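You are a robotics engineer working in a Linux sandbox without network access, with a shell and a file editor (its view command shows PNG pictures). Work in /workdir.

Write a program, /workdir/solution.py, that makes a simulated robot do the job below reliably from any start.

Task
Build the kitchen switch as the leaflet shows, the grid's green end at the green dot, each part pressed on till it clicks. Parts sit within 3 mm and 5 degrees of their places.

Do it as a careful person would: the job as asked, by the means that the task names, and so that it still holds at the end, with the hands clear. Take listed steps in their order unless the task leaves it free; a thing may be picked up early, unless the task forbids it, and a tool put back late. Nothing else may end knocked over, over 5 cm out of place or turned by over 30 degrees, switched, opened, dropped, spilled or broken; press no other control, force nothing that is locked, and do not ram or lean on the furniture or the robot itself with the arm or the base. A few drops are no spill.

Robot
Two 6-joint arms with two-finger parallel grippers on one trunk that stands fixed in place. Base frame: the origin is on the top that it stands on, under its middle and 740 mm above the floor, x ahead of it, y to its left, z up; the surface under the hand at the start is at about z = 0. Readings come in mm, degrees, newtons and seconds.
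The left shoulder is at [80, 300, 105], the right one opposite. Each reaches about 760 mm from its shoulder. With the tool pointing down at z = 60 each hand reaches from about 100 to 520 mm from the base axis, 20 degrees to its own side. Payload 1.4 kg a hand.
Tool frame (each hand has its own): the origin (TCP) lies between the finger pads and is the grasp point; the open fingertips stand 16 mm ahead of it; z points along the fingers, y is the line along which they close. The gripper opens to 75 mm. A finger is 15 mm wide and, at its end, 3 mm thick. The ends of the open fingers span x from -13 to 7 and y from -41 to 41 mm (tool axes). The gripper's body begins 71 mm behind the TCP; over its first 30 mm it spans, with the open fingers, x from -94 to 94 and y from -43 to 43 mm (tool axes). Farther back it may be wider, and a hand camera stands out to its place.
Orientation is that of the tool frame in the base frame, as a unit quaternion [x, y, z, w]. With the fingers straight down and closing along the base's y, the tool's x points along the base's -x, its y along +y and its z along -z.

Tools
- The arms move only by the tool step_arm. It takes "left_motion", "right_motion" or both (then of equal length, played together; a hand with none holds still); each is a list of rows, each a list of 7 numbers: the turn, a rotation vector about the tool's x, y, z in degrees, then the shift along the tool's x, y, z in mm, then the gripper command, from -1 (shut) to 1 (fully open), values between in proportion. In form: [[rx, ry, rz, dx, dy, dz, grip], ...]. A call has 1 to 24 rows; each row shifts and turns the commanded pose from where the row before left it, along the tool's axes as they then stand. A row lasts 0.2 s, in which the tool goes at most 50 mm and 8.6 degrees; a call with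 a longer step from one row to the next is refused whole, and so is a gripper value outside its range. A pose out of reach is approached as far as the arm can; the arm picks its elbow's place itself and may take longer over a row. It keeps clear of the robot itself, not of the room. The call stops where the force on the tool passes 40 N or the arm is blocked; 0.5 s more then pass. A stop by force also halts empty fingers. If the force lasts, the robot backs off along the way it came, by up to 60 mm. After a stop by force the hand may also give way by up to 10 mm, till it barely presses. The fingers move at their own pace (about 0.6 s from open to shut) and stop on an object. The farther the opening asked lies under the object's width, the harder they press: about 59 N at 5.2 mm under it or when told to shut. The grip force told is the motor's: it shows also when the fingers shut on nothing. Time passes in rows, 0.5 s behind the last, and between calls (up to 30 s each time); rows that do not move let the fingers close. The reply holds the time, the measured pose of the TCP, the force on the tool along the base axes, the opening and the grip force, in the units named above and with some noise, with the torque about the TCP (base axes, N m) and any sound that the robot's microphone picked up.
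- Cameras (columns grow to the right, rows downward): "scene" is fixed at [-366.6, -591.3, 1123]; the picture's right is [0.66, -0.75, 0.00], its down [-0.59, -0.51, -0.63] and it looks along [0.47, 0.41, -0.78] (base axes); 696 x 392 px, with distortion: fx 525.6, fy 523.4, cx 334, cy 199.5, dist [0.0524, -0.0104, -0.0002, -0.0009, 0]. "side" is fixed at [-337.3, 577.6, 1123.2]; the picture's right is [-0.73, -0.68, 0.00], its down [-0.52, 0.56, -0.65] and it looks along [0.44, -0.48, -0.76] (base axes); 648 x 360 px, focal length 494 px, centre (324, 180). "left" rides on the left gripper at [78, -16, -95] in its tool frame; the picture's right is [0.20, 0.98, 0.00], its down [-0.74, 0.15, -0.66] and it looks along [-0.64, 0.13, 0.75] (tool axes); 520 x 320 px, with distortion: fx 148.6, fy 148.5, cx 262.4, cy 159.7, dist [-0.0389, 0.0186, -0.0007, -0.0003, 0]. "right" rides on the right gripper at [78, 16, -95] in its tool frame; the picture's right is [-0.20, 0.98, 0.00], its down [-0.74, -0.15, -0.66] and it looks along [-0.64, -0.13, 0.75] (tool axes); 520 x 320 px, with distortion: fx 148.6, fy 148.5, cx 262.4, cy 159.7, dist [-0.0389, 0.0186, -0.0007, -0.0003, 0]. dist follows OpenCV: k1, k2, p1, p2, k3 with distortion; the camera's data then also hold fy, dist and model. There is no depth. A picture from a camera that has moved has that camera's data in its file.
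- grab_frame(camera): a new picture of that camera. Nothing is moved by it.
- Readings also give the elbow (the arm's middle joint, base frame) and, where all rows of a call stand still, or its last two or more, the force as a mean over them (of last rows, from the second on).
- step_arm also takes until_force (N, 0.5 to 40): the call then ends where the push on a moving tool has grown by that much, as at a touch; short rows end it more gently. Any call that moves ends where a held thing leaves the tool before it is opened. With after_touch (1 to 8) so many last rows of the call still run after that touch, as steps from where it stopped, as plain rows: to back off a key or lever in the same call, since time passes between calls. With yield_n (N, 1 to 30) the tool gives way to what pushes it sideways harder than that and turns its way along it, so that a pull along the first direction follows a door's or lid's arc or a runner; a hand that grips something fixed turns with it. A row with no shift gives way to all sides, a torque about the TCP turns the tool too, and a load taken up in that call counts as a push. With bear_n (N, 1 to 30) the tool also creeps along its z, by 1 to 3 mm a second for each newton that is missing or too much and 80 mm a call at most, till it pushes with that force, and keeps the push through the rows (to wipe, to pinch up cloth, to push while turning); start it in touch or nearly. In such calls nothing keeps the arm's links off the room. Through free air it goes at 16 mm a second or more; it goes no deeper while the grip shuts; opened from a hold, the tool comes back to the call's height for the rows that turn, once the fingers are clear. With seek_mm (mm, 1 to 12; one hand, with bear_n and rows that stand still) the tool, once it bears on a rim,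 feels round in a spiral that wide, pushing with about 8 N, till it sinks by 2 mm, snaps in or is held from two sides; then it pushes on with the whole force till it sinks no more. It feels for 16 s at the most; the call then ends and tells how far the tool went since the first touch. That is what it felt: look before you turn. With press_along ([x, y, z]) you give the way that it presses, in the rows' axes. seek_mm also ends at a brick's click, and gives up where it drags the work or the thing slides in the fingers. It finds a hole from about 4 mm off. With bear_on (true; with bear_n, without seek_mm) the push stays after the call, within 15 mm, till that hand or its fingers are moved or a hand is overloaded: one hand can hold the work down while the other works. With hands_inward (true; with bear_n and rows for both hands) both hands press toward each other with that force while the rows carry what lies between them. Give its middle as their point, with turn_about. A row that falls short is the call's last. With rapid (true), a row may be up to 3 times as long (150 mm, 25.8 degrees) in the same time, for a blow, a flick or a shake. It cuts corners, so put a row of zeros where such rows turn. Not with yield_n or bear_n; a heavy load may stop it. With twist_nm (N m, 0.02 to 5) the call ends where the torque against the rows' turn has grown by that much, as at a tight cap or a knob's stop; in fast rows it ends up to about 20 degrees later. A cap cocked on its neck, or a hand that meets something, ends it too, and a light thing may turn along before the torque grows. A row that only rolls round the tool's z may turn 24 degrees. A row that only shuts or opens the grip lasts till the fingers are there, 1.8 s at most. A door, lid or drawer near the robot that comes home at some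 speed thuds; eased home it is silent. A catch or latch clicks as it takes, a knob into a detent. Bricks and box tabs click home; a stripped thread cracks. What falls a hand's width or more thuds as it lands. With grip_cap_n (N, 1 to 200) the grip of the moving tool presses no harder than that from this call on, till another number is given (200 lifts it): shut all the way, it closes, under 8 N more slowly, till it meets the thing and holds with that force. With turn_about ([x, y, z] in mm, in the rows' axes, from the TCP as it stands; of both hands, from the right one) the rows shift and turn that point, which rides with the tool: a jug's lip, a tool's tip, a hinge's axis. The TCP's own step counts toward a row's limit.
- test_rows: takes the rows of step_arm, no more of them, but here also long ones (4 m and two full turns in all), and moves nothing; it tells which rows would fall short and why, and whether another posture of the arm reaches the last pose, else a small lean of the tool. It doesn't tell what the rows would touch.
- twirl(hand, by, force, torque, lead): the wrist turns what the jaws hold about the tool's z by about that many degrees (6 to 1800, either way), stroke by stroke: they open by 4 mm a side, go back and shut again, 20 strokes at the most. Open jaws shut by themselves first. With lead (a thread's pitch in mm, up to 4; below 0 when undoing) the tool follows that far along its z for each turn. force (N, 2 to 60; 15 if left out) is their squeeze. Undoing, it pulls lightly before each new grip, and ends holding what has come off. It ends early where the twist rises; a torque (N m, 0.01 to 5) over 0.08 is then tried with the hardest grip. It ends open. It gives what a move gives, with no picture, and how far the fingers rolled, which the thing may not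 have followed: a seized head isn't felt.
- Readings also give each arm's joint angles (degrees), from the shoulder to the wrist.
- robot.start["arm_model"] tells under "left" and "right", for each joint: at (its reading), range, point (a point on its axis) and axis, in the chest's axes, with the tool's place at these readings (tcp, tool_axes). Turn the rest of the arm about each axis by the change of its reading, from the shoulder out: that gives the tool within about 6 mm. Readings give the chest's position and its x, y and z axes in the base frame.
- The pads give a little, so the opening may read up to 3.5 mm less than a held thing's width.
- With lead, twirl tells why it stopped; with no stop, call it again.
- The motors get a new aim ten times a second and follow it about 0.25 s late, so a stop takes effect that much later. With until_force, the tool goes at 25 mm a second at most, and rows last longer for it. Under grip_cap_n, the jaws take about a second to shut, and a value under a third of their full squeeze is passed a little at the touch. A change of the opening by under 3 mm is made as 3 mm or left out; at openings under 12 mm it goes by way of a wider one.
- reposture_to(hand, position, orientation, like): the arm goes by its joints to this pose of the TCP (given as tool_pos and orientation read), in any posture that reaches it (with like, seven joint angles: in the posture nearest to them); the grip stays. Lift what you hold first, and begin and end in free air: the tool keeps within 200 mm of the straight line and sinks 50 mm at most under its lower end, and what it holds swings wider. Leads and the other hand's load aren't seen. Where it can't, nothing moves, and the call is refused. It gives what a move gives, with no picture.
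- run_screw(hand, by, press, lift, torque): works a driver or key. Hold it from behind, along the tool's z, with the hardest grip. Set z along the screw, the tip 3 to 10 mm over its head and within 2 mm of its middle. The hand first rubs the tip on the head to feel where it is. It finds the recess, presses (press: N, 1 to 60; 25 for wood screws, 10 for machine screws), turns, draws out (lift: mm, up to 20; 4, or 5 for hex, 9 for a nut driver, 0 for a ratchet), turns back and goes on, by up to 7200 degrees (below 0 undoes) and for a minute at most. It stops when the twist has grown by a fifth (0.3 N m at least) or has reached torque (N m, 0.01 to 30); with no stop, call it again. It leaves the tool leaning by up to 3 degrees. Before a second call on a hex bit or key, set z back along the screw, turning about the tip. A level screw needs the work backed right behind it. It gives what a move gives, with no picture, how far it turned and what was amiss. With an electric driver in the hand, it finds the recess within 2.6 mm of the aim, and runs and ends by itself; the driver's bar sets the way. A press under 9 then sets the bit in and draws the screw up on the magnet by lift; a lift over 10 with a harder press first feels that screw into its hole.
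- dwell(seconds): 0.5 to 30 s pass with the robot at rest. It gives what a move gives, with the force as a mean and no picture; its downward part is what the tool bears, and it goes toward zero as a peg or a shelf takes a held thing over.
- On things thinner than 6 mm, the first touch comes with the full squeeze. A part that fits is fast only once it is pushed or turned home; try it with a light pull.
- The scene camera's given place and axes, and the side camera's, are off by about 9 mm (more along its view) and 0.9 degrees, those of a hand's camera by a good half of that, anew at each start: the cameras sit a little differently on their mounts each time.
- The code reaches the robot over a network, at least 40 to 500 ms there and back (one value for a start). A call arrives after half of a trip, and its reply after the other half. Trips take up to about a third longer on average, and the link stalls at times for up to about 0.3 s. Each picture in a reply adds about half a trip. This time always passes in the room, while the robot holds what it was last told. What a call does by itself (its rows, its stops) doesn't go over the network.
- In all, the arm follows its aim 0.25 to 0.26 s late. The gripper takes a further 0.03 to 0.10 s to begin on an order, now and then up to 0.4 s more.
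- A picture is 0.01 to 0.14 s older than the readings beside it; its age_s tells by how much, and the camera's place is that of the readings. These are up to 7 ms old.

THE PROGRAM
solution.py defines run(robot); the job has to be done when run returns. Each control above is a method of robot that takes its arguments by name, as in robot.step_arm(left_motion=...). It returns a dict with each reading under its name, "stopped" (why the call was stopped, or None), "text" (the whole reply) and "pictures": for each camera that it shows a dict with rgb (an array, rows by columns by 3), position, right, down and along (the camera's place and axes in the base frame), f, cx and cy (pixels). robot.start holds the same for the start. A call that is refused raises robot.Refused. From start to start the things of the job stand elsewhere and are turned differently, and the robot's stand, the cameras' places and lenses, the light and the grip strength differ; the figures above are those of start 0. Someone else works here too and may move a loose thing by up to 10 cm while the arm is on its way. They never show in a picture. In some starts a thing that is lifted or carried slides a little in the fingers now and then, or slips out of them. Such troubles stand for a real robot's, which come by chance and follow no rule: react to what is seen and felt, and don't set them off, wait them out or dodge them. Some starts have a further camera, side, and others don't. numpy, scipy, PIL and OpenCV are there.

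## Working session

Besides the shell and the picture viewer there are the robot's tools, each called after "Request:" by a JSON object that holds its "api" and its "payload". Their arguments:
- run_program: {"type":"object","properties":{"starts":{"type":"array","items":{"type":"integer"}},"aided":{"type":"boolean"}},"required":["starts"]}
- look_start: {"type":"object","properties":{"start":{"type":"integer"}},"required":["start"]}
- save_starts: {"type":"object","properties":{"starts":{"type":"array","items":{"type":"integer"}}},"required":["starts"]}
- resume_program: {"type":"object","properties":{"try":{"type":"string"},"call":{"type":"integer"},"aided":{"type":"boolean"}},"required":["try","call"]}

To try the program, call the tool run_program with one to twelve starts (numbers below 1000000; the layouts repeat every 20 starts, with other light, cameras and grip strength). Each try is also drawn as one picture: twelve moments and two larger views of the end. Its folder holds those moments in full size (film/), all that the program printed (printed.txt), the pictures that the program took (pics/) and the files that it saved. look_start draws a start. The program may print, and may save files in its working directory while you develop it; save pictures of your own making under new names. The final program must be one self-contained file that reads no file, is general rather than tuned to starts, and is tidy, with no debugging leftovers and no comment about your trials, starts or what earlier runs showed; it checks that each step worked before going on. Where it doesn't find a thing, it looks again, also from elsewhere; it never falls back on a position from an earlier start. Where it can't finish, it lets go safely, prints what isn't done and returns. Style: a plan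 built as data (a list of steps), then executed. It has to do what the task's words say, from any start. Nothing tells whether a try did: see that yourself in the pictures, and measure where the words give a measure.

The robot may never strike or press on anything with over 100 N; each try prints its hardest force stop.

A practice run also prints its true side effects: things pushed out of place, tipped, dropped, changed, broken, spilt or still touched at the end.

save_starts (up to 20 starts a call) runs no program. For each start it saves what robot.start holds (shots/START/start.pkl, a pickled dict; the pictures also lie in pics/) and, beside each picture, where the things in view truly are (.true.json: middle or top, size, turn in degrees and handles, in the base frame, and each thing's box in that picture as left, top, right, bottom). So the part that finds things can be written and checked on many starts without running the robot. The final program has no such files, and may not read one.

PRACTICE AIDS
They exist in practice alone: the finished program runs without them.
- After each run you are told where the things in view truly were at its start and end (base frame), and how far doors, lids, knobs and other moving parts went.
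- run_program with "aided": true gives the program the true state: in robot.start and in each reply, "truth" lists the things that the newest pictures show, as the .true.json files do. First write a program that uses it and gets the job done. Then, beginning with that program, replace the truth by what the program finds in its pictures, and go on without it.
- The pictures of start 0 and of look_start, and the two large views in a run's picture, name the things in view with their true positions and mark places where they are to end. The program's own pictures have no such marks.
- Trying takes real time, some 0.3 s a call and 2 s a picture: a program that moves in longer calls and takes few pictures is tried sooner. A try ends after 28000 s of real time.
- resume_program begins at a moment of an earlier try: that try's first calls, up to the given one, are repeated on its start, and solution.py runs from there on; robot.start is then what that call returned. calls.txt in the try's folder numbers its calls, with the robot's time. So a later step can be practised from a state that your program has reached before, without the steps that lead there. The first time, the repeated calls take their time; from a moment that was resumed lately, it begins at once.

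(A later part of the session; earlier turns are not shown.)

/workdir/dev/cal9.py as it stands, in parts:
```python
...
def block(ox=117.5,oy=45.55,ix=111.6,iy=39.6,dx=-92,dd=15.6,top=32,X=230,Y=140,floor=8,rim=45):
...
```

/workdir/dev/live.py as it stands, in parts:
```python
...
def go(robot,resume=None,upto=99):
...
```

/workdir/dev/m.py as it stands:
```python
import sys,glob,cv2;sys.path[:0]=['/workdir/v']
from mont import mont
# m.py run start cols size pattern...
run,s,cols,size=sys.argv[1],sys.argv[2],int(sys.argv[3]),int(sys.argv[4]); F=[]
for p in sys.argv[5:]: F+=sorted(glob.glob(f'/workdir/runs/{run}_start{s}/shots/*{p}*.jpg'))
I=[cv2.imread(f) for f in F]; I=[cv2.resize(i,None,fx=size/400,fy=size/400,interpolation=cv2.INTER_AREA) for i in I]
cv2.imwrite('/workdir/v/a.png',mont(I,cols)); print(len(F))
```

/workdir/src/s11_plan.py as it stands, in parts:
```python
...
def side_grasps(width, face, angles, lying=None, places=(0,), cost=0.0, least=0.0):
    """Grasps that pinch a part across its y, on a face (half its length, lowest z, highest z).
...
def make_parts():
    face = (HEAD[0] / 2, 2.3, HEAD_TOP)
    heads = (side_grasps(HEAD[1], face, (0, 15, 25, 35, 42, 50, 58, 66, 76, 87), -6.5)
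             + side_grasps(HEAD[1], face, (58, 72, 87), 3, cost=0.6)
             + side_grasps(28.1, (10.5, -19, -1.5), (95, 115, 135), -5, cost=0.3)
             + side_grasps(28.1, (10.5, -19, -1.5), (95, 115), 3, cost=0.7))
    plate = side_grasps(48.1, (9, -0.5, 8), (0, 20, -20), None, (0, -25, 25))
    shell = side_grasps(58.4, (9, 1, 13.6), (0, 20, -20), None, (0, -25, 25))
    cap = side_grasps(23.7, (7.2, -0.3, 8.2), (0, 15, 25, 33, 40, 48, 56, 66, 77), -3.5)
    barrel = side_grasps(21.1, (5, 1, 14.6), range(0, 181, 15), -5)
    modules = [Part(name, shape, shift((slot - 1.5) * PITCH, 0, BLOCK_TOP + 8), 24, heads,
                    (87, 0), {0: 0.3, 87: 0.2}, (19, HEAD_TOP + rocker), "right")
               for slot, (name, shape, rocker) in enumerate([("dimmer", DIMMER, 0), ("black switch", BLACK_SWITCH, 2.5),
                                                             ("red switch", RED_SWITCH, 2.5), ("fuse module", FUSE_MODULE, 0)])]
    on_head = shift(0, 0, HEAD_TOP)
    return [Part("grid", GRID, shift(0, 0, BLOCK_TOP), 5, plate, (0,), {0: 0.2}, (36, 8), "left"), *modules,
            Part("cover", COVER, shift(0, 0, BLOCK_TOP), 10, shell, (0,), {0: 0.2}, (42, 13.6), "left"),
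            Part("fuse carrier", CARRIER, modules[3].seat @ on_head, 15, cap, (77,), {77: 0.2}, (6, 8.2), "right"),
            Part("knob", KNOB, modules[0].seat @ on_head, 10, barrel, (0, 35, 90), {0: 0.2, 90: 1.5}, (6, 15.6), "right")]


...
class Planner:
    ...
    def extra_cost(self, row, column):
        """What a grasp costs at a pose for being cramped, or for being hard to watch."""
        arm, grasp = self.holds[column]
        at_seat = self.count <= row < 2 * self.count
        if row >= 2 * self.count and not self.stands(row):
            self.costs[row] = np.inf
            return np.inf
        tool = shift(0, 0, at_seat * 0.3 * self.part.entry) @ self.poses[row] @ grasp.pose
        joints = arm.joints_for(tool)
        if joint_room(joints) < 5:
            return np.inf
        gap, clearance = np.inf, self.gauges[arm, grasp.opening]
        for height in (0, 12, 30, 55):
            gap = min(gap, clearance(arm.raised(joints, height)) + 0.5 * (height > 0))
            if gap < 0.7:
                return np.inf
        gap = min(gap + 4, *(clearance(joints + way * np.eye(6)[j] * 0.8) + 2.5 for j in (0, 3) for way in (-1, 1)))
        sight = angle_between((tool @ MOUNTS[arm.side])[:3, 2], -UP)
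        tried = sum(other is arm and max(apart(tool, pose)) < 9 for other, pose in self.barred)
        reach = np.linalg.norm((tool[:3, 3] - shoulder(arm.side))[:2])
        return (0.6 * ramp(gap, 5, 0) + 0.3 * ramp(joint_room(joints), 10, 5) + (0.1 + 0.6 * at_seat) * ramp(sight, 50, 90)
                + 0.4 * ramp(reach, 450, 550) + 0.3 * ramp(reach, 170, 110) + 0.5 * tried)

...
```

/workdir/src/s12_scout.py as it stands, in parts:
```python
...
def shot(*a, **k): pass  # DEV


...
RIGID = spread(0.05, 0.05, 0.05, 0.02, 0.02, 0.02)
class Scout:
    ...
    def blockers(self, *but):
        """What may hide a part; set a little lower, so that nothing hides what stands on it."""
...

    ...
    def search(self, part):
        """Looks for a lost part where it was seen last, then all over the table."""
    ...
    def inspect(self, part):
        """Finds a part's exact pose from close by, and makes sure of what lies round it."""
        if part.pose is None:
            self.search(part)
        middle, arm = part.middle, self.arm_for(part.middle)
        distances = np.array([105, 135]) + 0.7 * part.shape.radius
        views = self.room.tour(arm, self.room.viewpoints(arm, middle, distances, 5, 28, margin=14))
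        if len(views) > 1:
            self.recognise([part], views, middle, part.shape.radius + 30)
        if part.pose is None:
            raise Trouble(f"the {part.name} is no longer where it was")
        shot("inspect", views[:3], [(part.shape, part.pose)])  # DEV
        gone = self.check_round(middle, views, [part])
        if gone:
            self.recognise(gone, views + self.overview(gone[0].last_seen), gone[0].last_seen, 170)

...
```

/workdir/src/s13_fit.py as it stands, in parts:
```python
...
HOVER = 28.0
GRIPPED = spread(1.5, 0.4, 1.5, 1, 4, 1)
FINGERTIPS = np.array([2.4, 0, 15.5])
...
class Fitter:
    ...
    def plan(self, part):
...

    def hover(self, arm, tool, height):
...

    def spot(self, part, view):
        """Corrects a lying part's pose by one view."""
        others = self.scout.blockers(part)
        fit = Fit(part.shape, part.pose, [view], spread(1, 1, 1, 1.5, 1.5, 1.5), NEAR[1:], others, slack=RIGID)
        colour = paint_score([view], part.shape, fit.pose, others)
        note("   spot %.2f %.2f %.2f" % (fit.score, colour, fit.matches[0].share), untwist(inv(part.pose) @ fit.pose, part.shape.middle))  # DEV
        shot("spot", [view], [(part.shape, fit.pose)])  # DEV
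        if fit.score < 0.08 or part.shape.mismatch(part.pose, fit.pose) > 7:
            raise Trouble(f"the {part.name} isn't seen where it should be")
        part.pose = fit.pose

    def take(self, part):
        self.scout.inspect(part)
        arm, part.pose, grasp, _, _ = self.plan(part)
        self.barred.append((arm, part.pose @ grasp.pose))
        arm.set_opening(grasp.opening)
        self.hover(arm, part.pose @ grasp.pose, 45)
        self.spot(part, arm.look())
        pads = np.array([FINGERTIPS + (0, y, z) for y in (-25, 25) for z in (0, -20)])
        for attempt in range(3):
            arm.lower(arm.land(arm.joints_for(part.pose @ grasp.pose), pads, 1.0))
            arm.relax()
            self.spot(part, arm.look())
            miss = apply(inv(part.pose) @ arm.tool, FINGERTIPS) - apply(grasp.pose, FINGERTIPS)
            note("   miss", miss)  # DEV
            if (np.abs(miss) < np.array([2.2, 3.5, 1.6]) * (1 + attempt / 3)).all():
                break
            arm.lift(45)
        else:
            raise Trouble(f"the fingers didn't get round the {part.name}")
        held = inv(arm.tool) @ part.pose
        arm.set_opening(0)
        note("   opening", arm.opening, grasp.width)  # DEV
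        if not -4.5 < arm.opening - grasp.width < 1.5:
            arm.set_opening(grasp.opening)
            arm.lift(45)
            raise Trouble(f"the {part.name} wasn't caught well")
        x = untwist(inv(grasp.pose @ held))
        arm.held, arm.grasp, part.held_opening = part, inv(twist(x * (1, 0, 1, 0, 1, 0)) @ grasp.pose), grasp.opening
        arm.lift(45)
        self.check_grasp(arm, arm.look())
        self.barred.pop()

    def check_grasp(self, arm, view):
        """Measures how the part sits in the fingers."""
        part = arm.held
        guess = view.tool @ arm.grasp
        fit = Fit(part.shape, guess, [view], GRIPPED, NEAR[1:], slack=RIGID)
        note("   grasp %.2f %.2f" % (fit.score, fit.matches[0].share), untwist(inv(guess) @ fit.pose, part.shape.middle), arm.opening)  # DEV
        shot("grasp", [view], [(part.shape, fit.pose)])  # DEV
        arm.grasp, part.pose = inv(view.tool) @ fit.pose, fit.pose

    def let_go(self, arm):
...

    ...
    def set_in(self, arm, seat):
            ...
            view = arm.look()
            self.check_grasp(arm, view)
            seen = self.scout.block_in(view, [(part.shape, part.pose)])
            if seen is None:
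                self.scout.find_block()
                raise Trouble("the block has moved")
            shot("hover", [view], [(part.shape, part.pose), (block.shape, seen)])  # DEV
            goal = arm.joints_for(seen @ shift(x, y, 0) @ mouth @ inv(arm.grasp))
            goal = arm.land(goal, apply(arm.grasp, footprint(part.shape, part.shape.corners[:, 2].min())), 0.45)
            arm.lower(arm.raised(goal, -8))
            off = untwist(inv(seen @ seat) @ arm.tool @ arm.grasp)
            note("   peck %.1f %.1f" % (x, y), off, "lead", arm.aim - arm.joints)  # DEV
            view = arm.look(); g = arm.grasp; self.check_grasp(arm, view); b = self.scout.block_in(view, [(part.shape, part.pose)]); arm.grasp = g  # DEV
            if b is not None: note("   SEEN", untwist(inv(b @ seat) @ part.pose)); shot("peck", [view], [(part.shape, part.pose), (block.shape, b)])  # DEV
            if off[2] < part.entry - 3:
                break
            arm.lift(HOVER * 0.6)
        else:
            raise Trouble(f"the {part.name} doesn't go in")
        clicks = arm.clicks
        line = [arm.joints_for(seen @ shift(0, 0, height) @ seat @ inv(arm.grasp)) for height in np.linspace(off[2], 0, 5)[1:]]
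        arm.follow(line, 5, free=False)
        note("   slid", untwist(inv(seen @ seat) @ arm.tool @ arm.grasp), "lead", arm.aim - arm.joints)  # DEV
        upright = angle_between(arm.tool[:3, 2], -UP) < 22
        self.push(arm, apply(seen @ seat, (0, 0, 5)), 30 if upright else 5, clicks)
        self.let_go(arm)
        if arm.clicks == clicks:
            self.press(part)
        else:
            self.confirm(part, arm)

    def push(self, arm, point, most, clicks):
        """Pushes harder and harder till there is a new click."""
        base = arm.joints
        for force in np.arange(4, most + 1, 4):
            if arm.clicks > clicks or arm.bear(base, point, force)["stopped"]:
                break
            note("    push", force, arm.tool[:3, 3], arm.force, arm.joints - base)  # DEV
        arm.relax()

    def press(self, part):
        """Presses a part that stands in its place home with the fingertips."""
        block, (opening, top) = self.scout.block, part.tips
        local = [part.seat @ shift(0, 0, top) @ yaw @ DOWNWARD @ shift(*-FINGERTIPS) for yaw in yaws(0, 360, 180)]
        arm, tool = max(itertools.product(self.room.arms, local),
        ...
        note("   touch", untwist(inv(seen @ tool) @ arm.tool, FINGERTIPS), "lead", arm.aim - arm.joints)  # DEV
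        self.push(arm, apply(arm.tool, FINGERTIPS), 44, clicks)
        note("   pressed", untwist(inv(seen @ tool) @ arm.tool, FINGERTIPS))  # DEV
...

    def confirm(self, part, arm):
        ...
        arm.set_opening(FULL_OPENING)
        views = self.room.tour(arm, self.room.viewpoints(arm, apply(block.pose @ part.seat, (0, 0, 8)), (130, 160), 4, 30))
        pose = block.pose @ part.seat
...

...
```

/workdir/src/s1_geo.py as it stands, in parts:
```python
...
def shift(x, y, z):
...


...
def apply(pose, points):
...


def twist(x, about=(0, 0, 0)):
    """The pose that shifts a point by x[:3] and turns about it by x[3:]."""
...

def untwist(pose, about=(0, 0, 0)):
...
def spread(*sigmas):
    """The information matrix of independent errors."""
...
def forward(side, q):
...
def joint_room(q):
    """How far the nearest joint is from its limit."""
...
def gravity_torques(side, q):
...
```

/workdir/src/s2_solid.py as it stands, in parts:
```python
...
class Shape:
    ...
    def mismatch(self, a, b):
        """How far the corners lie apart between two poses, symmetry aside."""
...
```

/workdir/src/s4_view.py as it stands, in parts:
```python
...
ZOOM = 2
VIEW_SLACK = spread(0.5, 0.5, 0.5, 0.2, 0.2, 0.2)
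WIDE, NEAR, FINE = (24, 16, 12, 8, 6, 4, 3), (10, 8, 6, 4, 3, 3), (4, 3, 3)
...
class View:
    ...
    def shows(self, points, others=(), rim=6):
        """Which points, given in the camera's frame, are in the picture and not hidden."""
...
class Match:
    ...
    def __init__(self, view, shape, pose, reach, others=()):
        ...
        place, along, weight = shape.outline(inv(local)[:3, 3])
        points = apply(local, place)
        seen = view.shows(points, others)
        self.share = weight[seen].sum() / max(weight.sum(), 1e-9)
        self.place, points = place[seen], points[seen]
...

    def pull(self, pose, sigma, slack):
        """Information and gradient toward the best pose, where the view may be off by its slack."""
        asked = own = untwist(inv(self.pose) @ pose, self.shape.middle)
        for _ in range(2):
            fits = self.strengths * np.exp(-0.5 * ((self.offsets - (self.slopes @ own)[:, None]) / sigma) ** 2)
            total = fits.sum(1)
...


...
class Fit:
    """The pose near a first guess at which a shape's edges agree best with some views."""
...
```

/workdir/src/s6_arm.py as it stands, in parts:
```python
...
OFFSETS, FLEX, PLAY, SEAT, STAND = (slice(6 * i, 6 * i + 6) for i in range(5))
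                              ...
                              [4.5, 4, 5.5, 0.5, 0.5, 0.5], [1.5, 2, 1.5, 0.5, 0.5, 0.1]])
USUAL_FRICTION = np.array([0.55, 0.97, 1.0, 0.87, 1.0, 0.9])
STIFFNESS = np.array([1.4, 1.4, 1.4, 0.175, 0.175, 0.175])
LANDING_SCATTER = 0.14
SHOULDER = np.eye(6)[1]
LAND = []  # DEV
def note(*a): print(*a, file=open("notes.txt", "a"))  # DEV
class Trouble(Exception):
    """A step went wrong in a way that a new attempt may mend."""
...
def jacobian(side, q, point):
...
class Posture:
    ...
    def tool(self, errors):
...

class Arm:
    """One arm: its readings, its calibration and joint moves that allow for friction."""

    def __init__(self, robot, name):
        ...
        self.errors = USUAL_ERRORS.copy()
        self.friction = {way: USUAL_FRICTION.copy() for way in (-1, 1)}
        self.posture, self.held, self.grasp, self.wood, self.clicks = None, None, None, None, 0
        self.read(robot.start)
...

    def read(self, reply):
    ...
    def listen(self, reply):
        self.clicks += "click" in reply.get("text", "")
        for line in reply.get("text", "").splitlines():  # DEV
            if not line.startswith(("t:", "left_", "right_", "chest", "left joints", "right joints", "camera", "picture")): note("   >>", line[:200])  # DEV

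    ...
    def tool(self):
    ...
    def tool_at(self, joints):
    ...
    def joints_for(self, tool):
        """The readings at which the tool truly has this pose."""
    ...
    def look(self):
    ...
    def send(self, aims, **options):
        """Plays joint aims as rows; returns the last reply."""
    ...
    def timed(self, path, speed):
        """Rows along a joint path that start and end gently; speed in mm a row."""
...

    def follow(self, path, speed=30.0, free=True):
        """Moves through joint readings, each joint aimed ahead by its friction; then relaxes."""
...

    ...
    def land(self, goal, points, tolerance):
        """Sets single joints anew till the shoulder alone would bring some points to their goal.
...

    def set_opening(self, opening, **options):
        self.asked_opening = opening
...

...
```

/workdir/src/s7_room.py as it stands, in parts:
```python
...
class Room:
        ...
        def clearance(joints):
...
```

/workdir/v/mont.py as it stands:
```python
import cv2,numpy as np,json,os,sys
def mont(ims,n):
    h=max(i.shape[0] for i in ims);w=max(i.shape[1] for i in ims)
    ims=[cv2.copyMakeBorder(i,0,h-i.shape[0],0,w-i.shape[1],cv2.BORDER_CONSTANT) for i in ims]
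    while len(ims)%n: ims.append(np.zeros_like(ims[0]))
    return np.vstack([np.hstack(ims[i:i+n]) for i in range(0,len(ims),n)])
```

```bash
cd /workdir; python3 - <<'E'
s=open('src/s6_arm.py').read()
s=s.replace('''class Arm:
    """One arm''','''class Drag:
    """Learns how far each joint trails its aim, by the way it turns and the load that it bears."""

    def __init__(self, side):
        self.side = side
        self.weights = np.outer(USUAL_FRICTION, (0, 1, 0, 0))
        self.doubt = np.tile(np.diag(np.square([0.3, 0.2, 0.2, 0.15])), (6, 1, 1))

    def features(self, joints, ways):
        loads = (gravity_torques(self.side, joints) - USUAL_LOADS) / (1, 3, 1.5, 0.7, 0.5, 1)
        return np.column_stack([np.ones(6), ways * np.ones(6), loads, ways * loads])

    def leads(self, joints, ways):
        """The leads that turn the joints; with no way, those at which they are as loath to turn either way."""
        return (self.weights * self.features(joints, ways)).sum(1)

    def learn(self, joints, ways, misses, distance):
        self.doubt[:, 0, 0] += 0.002 + 0.0006 * min(distance, 40)
        for j, row in enumerate(self.features(joints, ways)):
            if ways[j]:
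                gain = self.doubt[j] @ row / (row @ self.doubt[j] @ row + LANDING_SCATTER ** 2)
                self.weights[j] += gain * np.clip(misses[j], -0.7, 0.7)
                self.doubt[j] -= np.outer(gain, row @ self.doubt[j])


class Arm:
    """One arm''')
s=s.replace('USUAL_FRICTION = np.array([0.55, 0.97, 1.0, 0.87, 1.0, 0.9])','USUAL_FRICTION = np.array([0.55, 1.05, 1.0, 0.85, 0.9, 0.8])\nUSUAL_LOADS = np.array([0, 6.5, 5, 0.3, 0, 0])')
s=s.replace('''        self.friction = {way: USUAL_FRICTION.copy() for way in (-1, 1)}
''','''        self.drag = Drag(self.side)
''')
s=s.replace('''        self.clicks += "click" in reply.get("text", "")
''','''        sounds = [line for line in reply["text"].splitlines() if line.startswith("heard")]
        self.clicks += any("snap" in line or "click" in line for line in sounds)
''').replace('"camera", "picture")','"camera", "picture", "taken", "stops so")')
a=s.index('    def follow(self'); b=s.index('    def set_opening')
s=s[:a]+'''    def aimed(self, joints, ways=0):
        return joints + self.drag.leads(joints, ways)

    def follow(self, path, speed=30.0, free=True):
        """Moves through joint readings, each joint aimed ahead by its friction; then relaxes."""
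        start = self.joints
        rows = self.timed([start, *path], speed)
        ways, aims, stuck_at, turned_at = np.zeros(6), [], start, start
        for i, row in enumerate(rows):
            ahead = rows[min(i + 1, len(rows) - 1)] - stuck_at
            turning = (np.abs(ahead) > 0.1) & (np.sign(ahead) != ways)
            ways, turned_at = np.where(turning, np.sign(ahead), ways), np.where(turning, stuck_at, turned_at)
            stuck_at = np.where(ways * (row - stuck_at) > 0, row, stuck_at)
            aims.append(self.aimed(row, ways))
        reply = self.send(aims + [aims[-1]] * 2 + [self.aimed(rows[-1])] * 2)
        if free and not reply["stopped"]:
            LAND.append(("follow", self.side, rows[-1], ways * (np.abs(rows[-1] - turned_at) > 0.8), rows[-1] - self.joints, aims[-1] - self.joints))  # DEV
            self.drag.learn(rows[-1], ways * (np.abs(rows[-1] - turned_at) > 0.8), rows[-1] - self.joints, np.abs(rows[-1] - start).max())
        return reply

    def raised(self, joints, height):
        """The posture from which the shoulder alone lowers the tool by that height."""
        rate = jacobian(self.side, joints, forward(self.side, joints)[:3, 3])[2, 1]
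        return joints + SHOULDER * height / min(rate, -1.5)

    def lift(self, height):
        return self.follow([self.raised(self.joints, height)], 14, free=False)

    def nudge(self, step, ways):
        """Turns some joints by a little: as they stick and jump, they are backed off and come up anew."""
        target = self.joints + step
        back = self.aimed(target - 1.3 * ways, -ways)
        run = [self.aimed(target - left * ways, ways) for left in (0.9, 0.35, 0, 0, 0)]
        self.send([back, back, *run, self.aimed(target)])
        LAND.append(("nudge", self.side, target, ways, target - self.joints, run[-1] - self.joints))  # DEV
        self.drag.learn(target, ways, target - self.joints, 0)

    def line_up(self, goal, points, tolerance):
        """Nudges joints till the shoulder alone would bring some points of the hand to their goal.

        Returns the posture that the shoulder has to complete.
        """
        spots = apply(self.tool_at(goal), points)
        slopes = np.vstack([jacobian(self.side, goal + self.errors[OFFSETS], spot)[:3] for spot in spots]) / np.sqrt(len(spots))
        sinking = slopes[2::3].sum(0) / slopes[2::3, 1].sum()
        slopes = slopes - np.outer(slopes[:, 1], sinking)
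        groups = [list(group) for count in range(1, 6) for group in itertools.combinations((0, 2, 3, 4, 5), count)]
        for count in range(12):
            miss = slopes @ (self.joints - goal)
            if np.linalg.norm(miss) < tolerance * (1 + count / 12):
                break
            options = []
            for group in groups:
                step = np.zeros(6)
                step[group] = -np.linalg.lstsq(slopes[:, group], miss, rcond=None)[0]
                scatter = np.linalg.norm(slopes[:, group]) * LANDING_SCATTER
                options.append((np.linalg.norm(miss + slopes @ step) ** 2 + 0.4 * scatter ** 2, step))
            step = min(options, key=lambda option: option[0])[1]
            self.nudge(step, np.where(np.abs(step) > 0.7, np.sign(step), (step != 0) * np.where(sinking < -0.05, -1, 1)))
        note("   land", count, "%.2f" % np.linalg.norm(miss))  # DEV
        return self.joints + SHOULDER * (goal[1] - self.joints[1] - sinking @ ((self.joints - goal) * (1 - SHOULDER)))

    def lower(self, joints):
        """Turns only the shoulder to its angle in a posture; the aim stays ahead."""
        path = self.timed([self.joints, self.joints + SHOULDER * (joints - self.joints)], 10)
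        return self.send([self.aimed(row, SHOULDER) for row in (*path, path[-1], path[-1])])

    def descend(self, joints, tolerance):
        """Lowers the hand by the shoulder to within some mm of a posture, unless it meets something."""
        self.lower(joints)
        within = (joints - self.raised(joints, tolerance))[1]
        for _ in range(4):
            step = SHOULDER * (joints - self.joints)
            if not within < abs(step[1]) < 1.2:
                break
            self.nudge(step, SHOULDER)
        self.relax()

    def relax(self):
        rest = self.aimed(self.joints)
        if np.abs(self.aim - rest).max() > 0.5:
            self.send([(self.aim + rest) / 2, rest, rest])

    def bear(self, base, point, force):
        """Aims each joint beyond a posture by what it takes to push a point down with a force."""
        torques = -force * np.degrees(jacobian(self.side, base + self.errors[OFFSETS], point)[2]) / 1000
        aim = self.aimed(base, SHOULDER) + torques / STIFFNESS
        return self.send([*np.linspace(self.aim, aim, 4)[1:], aim])

'''+s[b:]
open('src/s6_arm.py','w').write(s)

s=open('src/s4_view.py').read()
s=s.replace('''        points = apply(local, place)
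        seen = view.shows(points, others)
        self.share''','''        self.blur = (inv(local)[:3, 3] - shape.middle) * EDGE_BIAS / shape.radius
        points = apply(local, place)
        seen = view.shows(points, others)
        self.share''')
s=s.replace('''        asked = own = untwist''','''        depth = slack[:, :3] @ self.blur
        slack = slack - np.outer(depth, depth) / (1 + depth[:3] @ self.blur)
        asked = own = untwist''')
s=s.replace('''VIEW_SLACK =''','''EDGE_BIAS = 0.4
VIEW_SLACK =''')
s=s.replace('''        """Information and gradient toward the best pose, where the view may be off by its slack."""''','''        """Information and gradient toward the best pose, where the view may be off by its slack.

        Blurred edges make a small thing look larger or smaller, so its distance has further slack.
        """''')
open('src/s4_view.py','w').write(s)

s=open('src/s11_plan.py').read()
s=s.replace("side_grasps(48.1, (9, -0.5, 8)","side_grasps(48.1, (9, 0.3, 8)").replace("side_grasps(58.4, (9, 1, 13.6)","side_grasps(58.4, (9, 3, 13.6)")
s=s.replace('''        gap, clearance = np.inf, self.gauges[arm, grasp.opening]
        for height in (0, 12, 30, 55):
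            gap = min(gap, clearance(arm.raised(joints, height)) + 0.5 * (height > 0))
''','''        gap, clearance = np.inf, self.gauges[arm, grasp.opening]
        grace = 2.0 * (arm.held is self.part and column == len(self.holds) - 1)
        for height in (0, 12, 30, 55):
            gap = min(gap, clearance(arm.raised(joints, height)) + 0.5 * (height > 0) + grace)
''').replace("        if joint_room(joints) < 5:\n            return np.inf\n","").replace("        for height in (0, 12, 30, 55):","        if joint_room(joints) + grace < 5:\n            return np.inf\n        for height in (0, 12, 30, 55):")
s=s.replace("+ 2.5 for j in (0, 3)","+ 2.5 + grace for j in (0, 3)")
open('src/s11_plan.py','w').write(s)

s=open('src/s12_scout.py').read()
s=s.replace("distances, 5, 28, margin=14","distances, 4, 30, margin=14")
open('src/s12_scout.py','w').write(s)

s=open('src/s13_fit.py').read()
s=s.replace("GRIPPED = spread(1.5, 0.4, 1.5, 1, 4, 1)","GRIPPED, SLIPPED = spread(1, 0.4, 1, 0.7, 1.5, 0.7), spread(4, 0.5, 4, 1, 12, 1)")
a=s.index('    def spot('); b=s.index('        held = inv(arm.tool) @ part.pose')
s=s[:a]+'''    def spot(self, part, pose, views):
        """Corrects a lying part's pose by the views of the hand that is about to take it."""
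        others = self.scout.blockers(part)
        fit = Fit(part.shape, part.pose, views, spread(1, 1, 1, 1.2, 1.2, 1.2), NEAR[1:], others, pose, VIEW_SLACK * 4)
        note("   spot %.2f %.2f" % (fit.score, fit.matches[0].share), untwist(inv(pose) @ fit.pose, part.shape.middle))  # DEV
        shot("spot", views[-1:], [(part.shape, fit.pose)])  # DEV
        if fit.score < 0.08 or part.shape.mismatch(pose, fit.pose) > 7:
            raise Trouble(f"the {part.name} isn't seen where it should be")
        part.pose = fit.pose

    def take(self, part):
        self.scout.inspect(part)
        arm, pose, grasp, _, _ = self.plan(part)
        part.pose = pose
        self.barred.append((arm, pose @ grasp.pose))
        arm.set_opening(grasp.opening)
        self.hover(arm, pose @ grasp.pose, 45)
        above = arm.look()
        self.spot(part, pose, [above])
        pads = np.array([FINGERTIPS + (0, y, z) for y in (-25, 25) for z in (0, -20)])
        for attempt in range(3):
            arm.descend(arm.line_up(arm.joints_for(part.pose @ grasp.pose), pads, 1.0), 1.0)
            self.spot(part, pose, [above, arm.look()])
            miss = apply(inv(part.pose) @ arm.tool, FINGERTIPS) - apply(grasp.pose, FINGERTIPS)
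            note("   miss", miss)  # DEV
            if (np.abs(miss) < np.array([2.4, 3.5, 1.7]) * (1 + attempt / 3)).all():
                break
            arm.lift(40)
        else:
            raise Trouble(f"the fingers didn't get round the {part.name}")
'''+s[b:]
s=s.replace('''        arm.held, arm.grasp, part.held_opening = part, inv(twist(x * (1, 0, 1, 0, 1, 0)) @ grasp.pose), grasp.opening
''','''        arm.held, part.held_opening = part, grasp.opening
        arm.grasp = self.first_grasp = inv(grasp.pose) @ twist(-untwist(grasp.pose @ held) * (-1, 0, -1, 0, -1, 0))
''').replace("        x = untwist(inv(grasp.pose @ held))\n","").replace("twist(-untwist(grasp.pose @ held) * (-1, 0, -1, 0, -1, 0))","twist(untwist(grasp.pose @ held) * (1, 0, 1, 0, 1, 0))")
s=s.replace('''        guess = view.tool @ arm.grasp
        fit = Fit(part.shape, guess, [view], GRIPPED, NEAR[1:], slack=RIGID)
''','''        guess = view.tool @ self.first_grasp
        fit = Fit(part.shape, guess, [view], GRIPPED, NEAR[2:], slack=RIGID)
        slip = Fit(part.shape, guess, [view], SLIPPED, NEAR, slack=RIGID)  # DEV
        note("   slip? %.2f" % slip.score, untwist(inv(guess) @ slip.pose, part.shape.middle))  # DEV
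''')
s=s.replace("arm.land(","arm.line_up(")
s=s.replace("part.shape.corners[:, 2].min())), 0.45)","part.shape.corners[:, 2].min())), 0.5)")
s=s.replace("arm.lower(arm.raised(goal, -8))","arm.lower(arm.raised(goal, -min(part.entry + 4, 12)))")
s=s.replace("if off[2] < part.entry - 3:","if off[2] < max(0.65 * part.entry, part.entry - 5):")
a=s.index('        clicks = arm.clicks\n        line'); b=s.index('    def press(self')
s=s[:a]+'''        clicks = arm.clicks
        if part.entry > 8:
            line = [arm.joints_for(seen @ shift(0, 0, height) @ seat @ inv(arm.grasp)) for height in np.linspace(off[2], 0, 5)[1:]]
            arm.follow(line, 5, free=False)
            note("   slid", untwist(inv(seen @ seat) @ arm.tool @ arm.grasp), "lead", arm.aim - arm.joints)  # DEV
            self.push(arm, apply(seen @ seat, (0, 0, 5)), (6,), clicks)
        self.let_go(arm)
        if arm.clicks == clicks:
            self.press(part)
        else:
            self.confirm(part, arm)

    def push(self, arm, point, forces, clicks):
        """Pushes harder and harder till there is a new click."""
        base = arm.joints
        for force in forces:
            if arm.clicks > clicks or arm.bear(base, point, force)["stopped"]:
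                break
            note("    push", force, arm.tool[:3, 3], arm.force)  # DEV
        arm.relax()

'''+s[b:]
s=s.replace("apply(arm.tool, FINGERTIPS), 44, clicks)","apply(arm.tool, FINGERTIPS), range(8, 45, 6), clicks)")
s=s.replace("(130, 160), 4, 30))","(130, 160), 3, 32))")
open('src/s13_fit.py','w').write(s)
E
sed -i 's/^SAVE=()/SAVE=("grasp","confirm","peck")/' dev/live.py
python3 -c "
import sys;sys.path[:0]=['dev']
from live import *
for q in ([0,25,77,79,90,0],[0,45,57,83,90,0],[0,20,50,70,90,0],[0,40,90,20,90,0],[0,30,60,70,120,0]): print(gravity_torques(-1,np.array(q,float)))"
cat > solution.py <<'E'
import sys;sys.path[:0]=['/workdir/dev']
import live
def run(robot): live.go(robot)
E
```

```text
[0.   8.7  5.25 0.15 0.   0.  ]
[ 0.   10.9   5.13  0.02  0.    0.  ]
[0.   8.22 5.43 1.29 0.   0.  ]
[ 0.   10.97  5.72  1.05  0.    0.  ]
[ 0.    9.75  5.67  0.75 -0.34  0.02]
```

```bash
cd /workdir; sed -i 's/USUAL_LOADS = np.array(\[0, 6.5, 5, 0.3, 0, 0\])/USUAL_LOADS = np.array([0, 8.5, 5.3, 0.4, 0, 0])/' src/s6_arm.py
cat > dev/build.py <<'E'
import glob,re,sys
out=[]
for f in sorted(glob.glob('/workdir/src/s*.py'),key=lambda f:int(re.search(r'/s(\d+)_',f).group(1))):
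    out+=[l for l in open(f).read().splitlines() if not l.rstrip().endswith('# DEV')]
s=re.sub(r'\n{4,}','\n\n\n','\n'.join(out))+'\n'
compile(s,'solution.py','exec'); open(sys.argv[1] if len(sys.argv)>1 else '/workdir/solution.py','w').write(s); print(len(s.splitlines()),'lines')
E
python3 dev/build.py /tmp/built.py; cp solution.py dev/devsol.py; (while true; do free -m | awk '/Mem/{print $3}'; pgrep -fc robot_link; sleep 60; done > /tmp/mem.txt 2>&1 &)
```

```text
1960 lines
```

Request:
{"api": "run_program", "payload": {"starts": [1,3,7,8,10,13], "aided": true}}

```text
start 1: the program ran to its end; ended at 4470 s after 1690 calls; force stops 0; side effects: none; picture: runs/014_start1/film.png
truly, at the start (base frame, mm): switch mounting block middle [244.0, -83.0, 23.0], turned 154.0 degrees; switch grid middle [388.0, 257.0, 16.0], turned 71.0 degrees; dimmer module middle [227.0, -416.0, 21.0], turned -19.0 degrees; black switch module middle [433.0, -424.0, 20.0], turned -98.0 degrees; red switch module middle [425.0, -290.0, 20.0], turned 41.0 degrees; fuse module middle [327.0, -432.0, 20.0], turned -123.0 degrees; switch cover plate middle [221.0, 241.0, 16.0], turned 44.0 degrees; fuse carrier middle [276.0, -352.0, 16.0], turned 166.0 degrees; dimmer knob middle [222.0, -314.0, 17.0], turned 29.0 degrees; switch module board middle [331.0, -337.0, 13.0], turned -90.0 degrees; switch frame board middle [292.0, 212.0, 9.0], turned -84.0 degrees; switch leaflet middle [561.0, 8.0, 133.0], turned -88.0 degrees
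truly, at the end (base frame, mm): switch mounting block middle [245.0, -80.0, 23.0], turned 155.0 degrees; switch grid middle [245.0, -80.0, 47.0], turned 155.0 degrees; dimmer module middle [278.0, -96.0, 53.0], turned 155.0 degrees; black switch module middle [256.0, -86.0, 50.0], turned 155.0 degrees; red switch module middle [234.0, -75.0, 50.0], turned -25.0 degrees; fuse module middle [303.0, -160.0, 56.0], turned 61.0 degrees; switch cover plate middle [221.0, 241.0, 16.0], turned 44.0 degrees; fuse carrier middle [276.0, -352.0, 16.0], turned 166.0 degrees; dimmer knob middle [222.0, -314.0, 17.0], turned 29.0 degrees; switch module board middle [331.0, -337.0, 13.0], turned -90.0 degrees; switch frame board middle [292.0, 212.0, 9.0], turned -84.0 degrees
the dimmer wasn't caught well
the dimmer doesn't go in
the fuse module is no longer where it was
the fuse module is no longer where it was
the fuse module wasn't found
the fuse module wasn't found
the fuse module wasn't found
the fuse module is no longer where it was
the fuse module wasn't found
the fuse module is no longer where it was
FAILED Step(action='fit', subject='fuse module', attempts=8)
cpu 412 calls 1690

start 3: the program ran to its end; ended at 4370 s after 2148 calls; force stops 0; side effects: grid knob is still touched; picture: runs/014_start3/film.png
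truly, at the start (base frame, mm): switch mounting block middle [244.0, 11.0, 23.0], turned 180.0 degrees; switch grid middle [343.0, 311.0, 18.0], turned -73.0 degrees; dimmer module middle [378.0, -324.0, 21.0], turned 11.0 degrees; black switch module middle [289.0, -254.0, 20.0], turned 172.0 degrees; red switch module middle [254.0, -197.0, 20.0], turned -69.0 degrees; fuse module middle [317.0, -321.0, 20.0], turned -18.0 degrees; switch cover plate middle [191.0, 242.0, 16.0], turned 54.0 degrees; fuse carrier middle [280.0, -158.0, 16.0], turned -86.0 degrees; dimmer knob middle [226.0, -142.0, 17.0], turned -17.0 degrees; switch frame board middle [292.0, 269.0, 9.0], turned -94.0 degrees; switch module board middle [288.0, -237.0, 13.0], turned -87.0 degrees; switch leaflet middle [548.0, 11.0, 133.0], turned -92.0 degrees
truly, at the end (base frame, mm): switch mounting block middle [244.0, 11.0, 23.0], turned 180.0 degrees; switch grid middle [244.0, 11.0, 47.0], turned -180.0 degrees; dimmer module middle [280.0, 11.0, 53.0], turned 0.0 degrees; black switch module middle [256.0, 11.0, 49.0], turned -179.0 degrees; red switch module middle [231.0, 11.0, 49.0], turned -180.0 degrees; fuse module middle [207.0, 11.0, 48.0], turned 0.0 degrees; switch cover plate middle [244.0, 11.0, 52.0], turned -180.0 degrees; fuse carrier middle [207.0, 12.0, 64.0], turned -179.0 degrees; dimmer knob middle [311.0, -390.0, 203.0], turned -102.0 degrees; switch frame board middle [292.0, 269.0, 9.0], turned -94.0 degrees; switch module board middle [288.0, -234.0, 13.0], turned -86.0 degrees
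the dimmer wasn't caught well
the fingers didn't get round the dimmer
the dimmer wasn't caught well
the black switch wasn't caught well
the black switch wasn't caught well
the black switch wasn't caught well
the black switch wasn't caught well
the black switch wasn't caught well
the red switch is no longer where it was
the fuse module wasn't caught well
the fingers didn't get round the fuse carrier
the fingers didn't get round the fuse carrier
the fingers didn't get round the fuse carrier
the knob doesn't go in
the knob doesn't go in
the knob doesn't go in
the knob doesn't go in
the knob doesn't go in
the knob doesn't go in
the knob doesn't go in
the knob doesn't go in
FAILED Step(action='fit', subject='knob', attempts=8)
cpu 312 calls 2148

start 7: the program ran to its end; ended at 2330 s after 1005 calls; force stops 0; side effects: none; picture: runs/014_start7/film.png
truly, at the start (base frame, mm): switch mounting block middle [248.0, -32.0, 23.0], turned -45.0 degrees; switch grid middle [384.0, 277.0, 18.0], turned -131.0 degrees; dimmer module middle [420.0, -318.0, 21.0], turned -110.0 degrees; black switch module middle [279.0, -238.0, 20.0], turned -161.0 degrees; red switch module middle [347.0, -390.0, 17.0], turned -81.0 degrees; fuse module middle [337.0, -233.0, 20.0], turned 28.0 degrees; switch cover plate middle [235.0, 304.0, 16.0], turned 122.0 degrees; fuse carrier middle [394.0, -239.0, 16.0], turned 48.0 degrees; dimmer knob middle [444.0, -171.0, 12.0], turned -106.0 degrees; switch module board middle [330.0, -280.0, 13.0], turned -90.0 degrees; switch frame board middle [333.0, 242.0, 9.0], turned -103.0 degrees; switch leaflet middle [591.0, -80.0, 133.0], turned -90.0 degrees
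truly, at the end (base frame, mm): switch mounting block middle [319.0, -23.0, 23.0], turned -41.0 degrees; switch grid middle [319.0, -23.0, 47.0], turned -41.0 degrees; dimmer module middle [291.0, 1.0, 53.0], turned 139.0 degrees; black switch module middle [310.0, -15.0, 49.0], turned 139.0 degrees; red switch module middle [328.0, -31.0, 49.0], turned 140.0 degrees; fuse module middle [347.0, -47.0, 48.0], turned 139.0 degrees; switch cover plate middle [319.0, -23.0, 52.0], turned 139.0 degrees; fuse carrier middle [347.0, -47.0, 64.0], turned 140.0 degrees; dimmer knob middle [291.0, 1.0, 75.0], turned 175.0 degrees; switch module board middle [330.0, -280.0, 13.0], turned -90.0 degrees; switch frame board middle [333.0, 242.0, 9.0], turned -103.0 degrees; switch leaflet middle [591.0, -80.0, 133.0], turned -90.0 degrees
the left arm's views of the block don't agree
the black switch wasn't caught well
the black switch wasn't caught well
the fingers didn't get round the black switch
the red switch wasn't caught well
the red switch wasn't caught well
the fuse module wasn't caught well
the fuse module wasn't caught well
the fingers didn't get round the cover
the fingers didn't get round the cover
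the fingers didn't get round the cover
the fingers didn't get round the cover
cpu 175 calls 1005

start 8: the program ran to its end; ended at 1933 s after 859 calls; force stops 0; side effects: none; picture: runs/014_start8/film.png
truly, at the start (base frame, mm): switch mounting block middle [299.0, -16.0, 23.0], turned 171.0 degrees; switch grid middle [430.0, 181.0, 16.0], turned 100.0 degrees; dimmer module middle [339.0, -276.0, 21.0], turned 117.0 degrees; black switch module middle [271.0, -269.0, 20.0], turned 106.0 degrees; red switch module middle [397.0, -245.0, 20.0], turned -172.0 degrees; fuse module middle [429.0, -305.0, 20.0], turned 98.0 degrees; switch cover plate middle [258.0, 230.0, 16.0], turned -41.0 degrees; fuse carrier middle [335.0, -384.0, 11.0], turned -109.0 degrees; dimmer knob middle [222.0, -247.0, 17.0], turned -112.0 degrees; switch module board middle [329.0, -273.0, 13.0], turned -94.0 degrees; switch frame board middle [330.0, 226.0, 9.0], turned -97.0 degrees; switch leaflet middle [598.0, -40.0, 133.0], turned -88.0 degrees
truly, at the end (base frame, mm): switch mounting block middle [300.0, -15.0, 23.0], turned 170.0 degrees; switch grid middle [300.0, -15.0, 47.0], turned 170.0 degrees; dimmer module middle [336.0, -21.0, 53.0], turned 171.0 degrees; black switch module middle [312.0, -17.0, 49.0], turned -10.0 degrees; red switch module middle [287.0, -13.0, 49.0], turned 171.0 degrees; fuse module middle [263.0, -9.0, 48.0], turned 170.0 degrees; switch cover plate middle [300.0, -15.0, 52.0], turned -9.0 degrees; fuse carrier middle [263.0, -9.0, 64.0], turned 170.0 degrees; dimmer knob middle [336.0, -21.0, 74.0], turned -177.0 degrees; switch module board middle [329.0, -273.0, 13.0], turned -94.0 degrees; switch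 frame board middle [330.0, 226.0, 9.0], turned -97.0 degrees
the red switch wasn't caught well
the fingers didn't get round the red switch
the red switch wasn't caught well
the right arm fell short of its path
cpu 149 calls 859

start 10: the program ran to its end; ended at 1892 s after 832 calls; force stops 0; side effects: none; picture: runs/014_start10/film.png
truly, at the start (base frame, mm): switch mounting block middle [346.0, -74.0, 23.0], turned 38.0 degrees; switch grid middle [387.0, 172.0, 17.0], turned -79.0 degrees; dimmer module middle [384.0, -428.0, 18.0], turned -88.0 degrees; black switch module middle [327.0, -313.0, 20.0], turned 118.0 degrees; red switch module middle [278.0, -239.0, 20.0], turned 131.0 degrees; fuse module middle [251.0, -411.0, 20.0], turned -127.0 degrees; switch cover plate middle [252.0, 264.0, 16.0], turned -39.0 degrees; fuse carrier middle [401.0, -302.0, 16.0], turned 177.0 degrees; dimmer knob middle [336.0, -231.0, 17.0], turned -54.0 degrees; switch module board middle [346.0, -324.0, 13.0], turned -82.0 degrees; switch frame board middle [318.0, 207.0, 9.0], turned -96.0 degrees; switch leaflet middle [590.0, -80.0, 133.0], turned -90.0 degrees
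truly, at the end (base frame, mm): switch mounting block middle [346.0, -74.0, 23.0], turned 38.0 degrees; switch grid middle [346.0, -74.0, 47.0], turned 38.0 degrees; dimmer module middle [317.0, -97.0, 53.0], turned -142.0 degrees; black switch module middle [336.0, -82.0, 49.0], turned -141.0 degrees; red switch module middle [356.0, -66.0, 49.0], turned -142.0 degrees; fuse module middle [375.0, -51.0, 48.0], turned -142.0 degrees; switch cover plate middle [346.0, -74.0, 52.0], turned -142.0 degrees; fuse carrier middle [375.0, -52.0, 64.0], turned -141.0 degrees; dimmer knob middle [317.0, -97.0, 74.0], turned 83.0 degrees; switch module board middle [346.0, -324.0, 13.0], turned -82.0 degrees; switch frame board middle [318.0, 207.0, 9.0], turned -96.0 degrees; switch leaflet middle [590.0, -80.0, 133.0], turned -90.0 degrees
the black switch wasn't caught well
the red switch wasn't caught well
the fingers didn't get round the fuse module
cpu 163 calls 832

start 13: the program ran to its end; ended at 1066 s after 383 calls; force stops 0; side effects: none; picture: runs/014_start13/film.png
truly, at the start (base frame, mm): switch mounting block middle [258.0, 47.0, 23.0], turned -164.0 degrees; switch grid middle [396.0, 324.0, 19.0], turned -96.0 degrees; dimmer module middle [313.0, -242.0, 21.0], turned 28.0 degrees; black switch module middle [237.0, -107.0, 20.0], turned -92.0 degrees; red switch module middle [315.0, -181.0, 20.0], turned -66.0 degrees; fuse module middle [416.0, -294.0, 16.0], turned -87.0 degrees; switch cover plate middle [265.0, 348.0, 16.0], turned -13.0 degrees; fuse carrier middle [240.0, -153.0, 16.0], turned 7.0 degrees; dimmer knob middle [368.0, -68.0, 10.0], turned -171.0 degrees; switch frame board middle [346.0, 330.0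, 9.0], turned -96.0 degrees; switch module board middle [320.0, -185.0, 13.0], turned -87.0 degrees; switch leaflet middle [603.0, 123.0, 133.0], turned -91.0 degrees
truly, at the end (base frame, mm): switch mounting block middle [206.0, -34.0, 26.0], turned -138.0 degrees; switch grid middle [362.0, -8.0, 38.0], turned -168.0 degrees; dimmer module middle [313.0, -243.0, 21.0], turned 28.0 degrees; black switch module middle [246.0, -127.0, 20.0], turned -95.0 degrees; red switch module middle [315.0, -182.0, 20.0], turned -66.0 degrees; fuse module middle [417.0, -294.0, 16.0], turned -87.0 degrees; switch cover plate middle [53.0, 122.0, 7.0], turned 71.0 degrees; fuse carrier middle [241.0, -159.0, 16.0], turned 3.0 degrees; dimmer knob middle [368.0, -68.0, 10.0], turned -171.0 degrees; switch module board middle [320.0, -185.0, 13.0], turned -87.0 degrees; switch frame board middle [219.0, 52.0, 54.0], turned -100.0 degrees; switch leaflet middle [603.0, 123.0, 133.0], turned -91.0 degrees
the left arm was stopped on its way: stopped in row 6 (left hand): the held thing left the tool; the commanded pose is now the measured one
the block is no longer where it was
the grid is no longer where it was
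the block is no longer where it was
the block is no longer where it was
the left arm was stopped on its way: stopped in row 16 (left hand): the held thing left the tool; the commanded pose is now the measured one
the block is no longer where it was
the block is no longer where it was
FAILED Step(action='fit', subject='grid', attempts=8)
cpu 150 calls 383
```

```bash
cd /workdir; pkill -f "sleep 60" ; pkill -f "free -m"; paste -sd' ' /tmp/mem.txt | cut -c1-500
dev/n 014 13 60 260 | head -70; python3 dev/m.py 014 13 4 300 012 013 014 015
```

```text
346 0 1119 18 1344 18 1683 18 2065 18 2205 18 2112 18 2108 18 2108 18 2087 18 2108 18 2102 18 2121 18 2116 18 2104 18 1818 15 1799 15 1829 15 1812 15 1814 15 1784 15 1804 15 1786 15 1800 15 1784 15 1509 12 1491 12 1201 9 976 6 965 6 979 6 986 6 981 6 983 6 985 6 983 6 984 6 990 6 994 6 993 6 989 6 989 6 989 6 991 6 995 6 992 6 994 6 993 6 994 6 991 6 990 6 991 6 991 6 993 6 688 3 645 3 639 3 642 3 645 3 642 3 641 3 645 3 647 3 644 3 646 3 347 0 353 0 349 0 360 0 Terminated                 sleep 
 64 board 0.30717242051947646
 114 board 0.40229227371637116
 114 leaflet 0.7571993030735052
 114 recognised grid 0.46 (([398.76, 320.99, 20.09]), 0)
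 114 recognised cover 0.56 (([267.94, 347.03, 17.15]), 0)
 114 recognised dimmer 0.49 (([305.62, -245.21, 21.9]), 86)
 114 recognised black switch 0.34 (([232.07, -108.96, 21.53]), 85)
 114 recognised red switch 0.36 (([308.91, -184.06, 21.21]), 87)
 114 recognised fuse module 0.41 (([408.23, -298.6 , 18.15]), 82)
 114 recognised fuse carrier 0.45 (([234.03, -154.13, 17.07]), 79)
 114 recognised knob 0.25 (([364.67, -70.62, 10.79]), 88)
 114 STEP fit grid
 124 recognised grid 0.29 (([399.16, 320.93, 19.56]), 1)
 124 plan 1.09 l+0(z12 o64) l+0(z40 o64)
 128 spot 0.38 0.95 [0.3 0.56 -0.4 2.33 -0.58 -0.08]
 130 land 2 0.98
 133 spot 0.36 0.95 [0.29 0.78 -0.48 1.82 -0.36 -0.03]
 133 miss [0.68 -0.11 -0.01]
 134 opening 47.3 48.1
 136 slip? 0.28 [0.01 0.67 0.09 1.18 -0.42 0.7]
 136 grasp 0.23 0.92 [-0.2 0.48 0.19 -0.54 0.2 0.73] 47.3
 136 plan 0.50 l+10(z48 o64) l+0(z40 o64)
 137 >> stopped in row 6 (left hand): the held thing left the tool; the commanded pose is now the measured one
 138 TROUBLE the left arm was stopped on its way: stopped in row 6 (left hand): the held thing left the tool; the commanded pose is now the measured one
 138 STEP fit grid
 138 plan 0.50 l+10(z48 o64) l+0(z40 o64)
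 140 slip? 0.06 [0.78 -0.53 -1.24 0.52 5.55 1.4]
 140 grasp 0.03 0.69 [0.6 -0.5 0.12 0.66 1.45 0.62] 0.0
 140 block 0.49 [-0.7 0.28 -0.14 -0.19 0.2 0.06]
 144 land 4 0.55
 145 peck 0.0 0.0 [0.67 -2.5 -4.04 -1.99 -0.4 -0.05] lead [-0.1 0.97 -0.18 -0.01 -0.07 0.09]
 146 slip? 0.03 [-1.25 0.15 -0.04 -0.03 3.55 1.42]
 146 grasp 0.03 0.68 [-0.61 0.35 -0.39 -0.32 1.89 0.54] 0.0
 146 block 0.59 [0.31 0.79 -0.11 -0. 0.17 -0.06]
 146 SEEN [-1.51 -2.07 -4.66 -3.16 0.07 -0.03]
 153 block 0.02 [1.13 -1.42 -0.47 0.01 -0.11 0.47]
 170 refind block 0.08 [75.09 57.06 0.57 0.22 0.12 27.68]
 170 TROUBLE the block is no longer where it was
 170 STEP fit grid
 180 recognised grid 0.05 None
 180 TROUBLE the grid is no longer where it was
 180 STEP fit grid
 198 refind block 0.14 [75.25 58.56 0.76 0.08 -0.21 26.7]
 198 recognised grid 0.05 None
 215 refind block 0.12 [76.49 60.01 1.1 0.29 -0.06 26.83]
 215 gone black switch 0.006431322279535371
 215 recognised grid 0.04 None
 215 recognised black switch 0.10 None
 232 refind block 0.14 [72.62 61.65 0.45 -0.02 -0.07 26.54]
 232 recognised grid 0.01 None
 232 recognised black switch 0.08 None
 249 refind block 0.10 [64.72 68.04 0.67 0.23 -0.06 30.22]
 249 gone cover 0.0438716974345812
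 249 recognised grid 0.02 None
 249 recognised black switch 0.10 None
 249 recognised cover 0.32 (([282.35, 319.94, 16.53]), 2)
10
```

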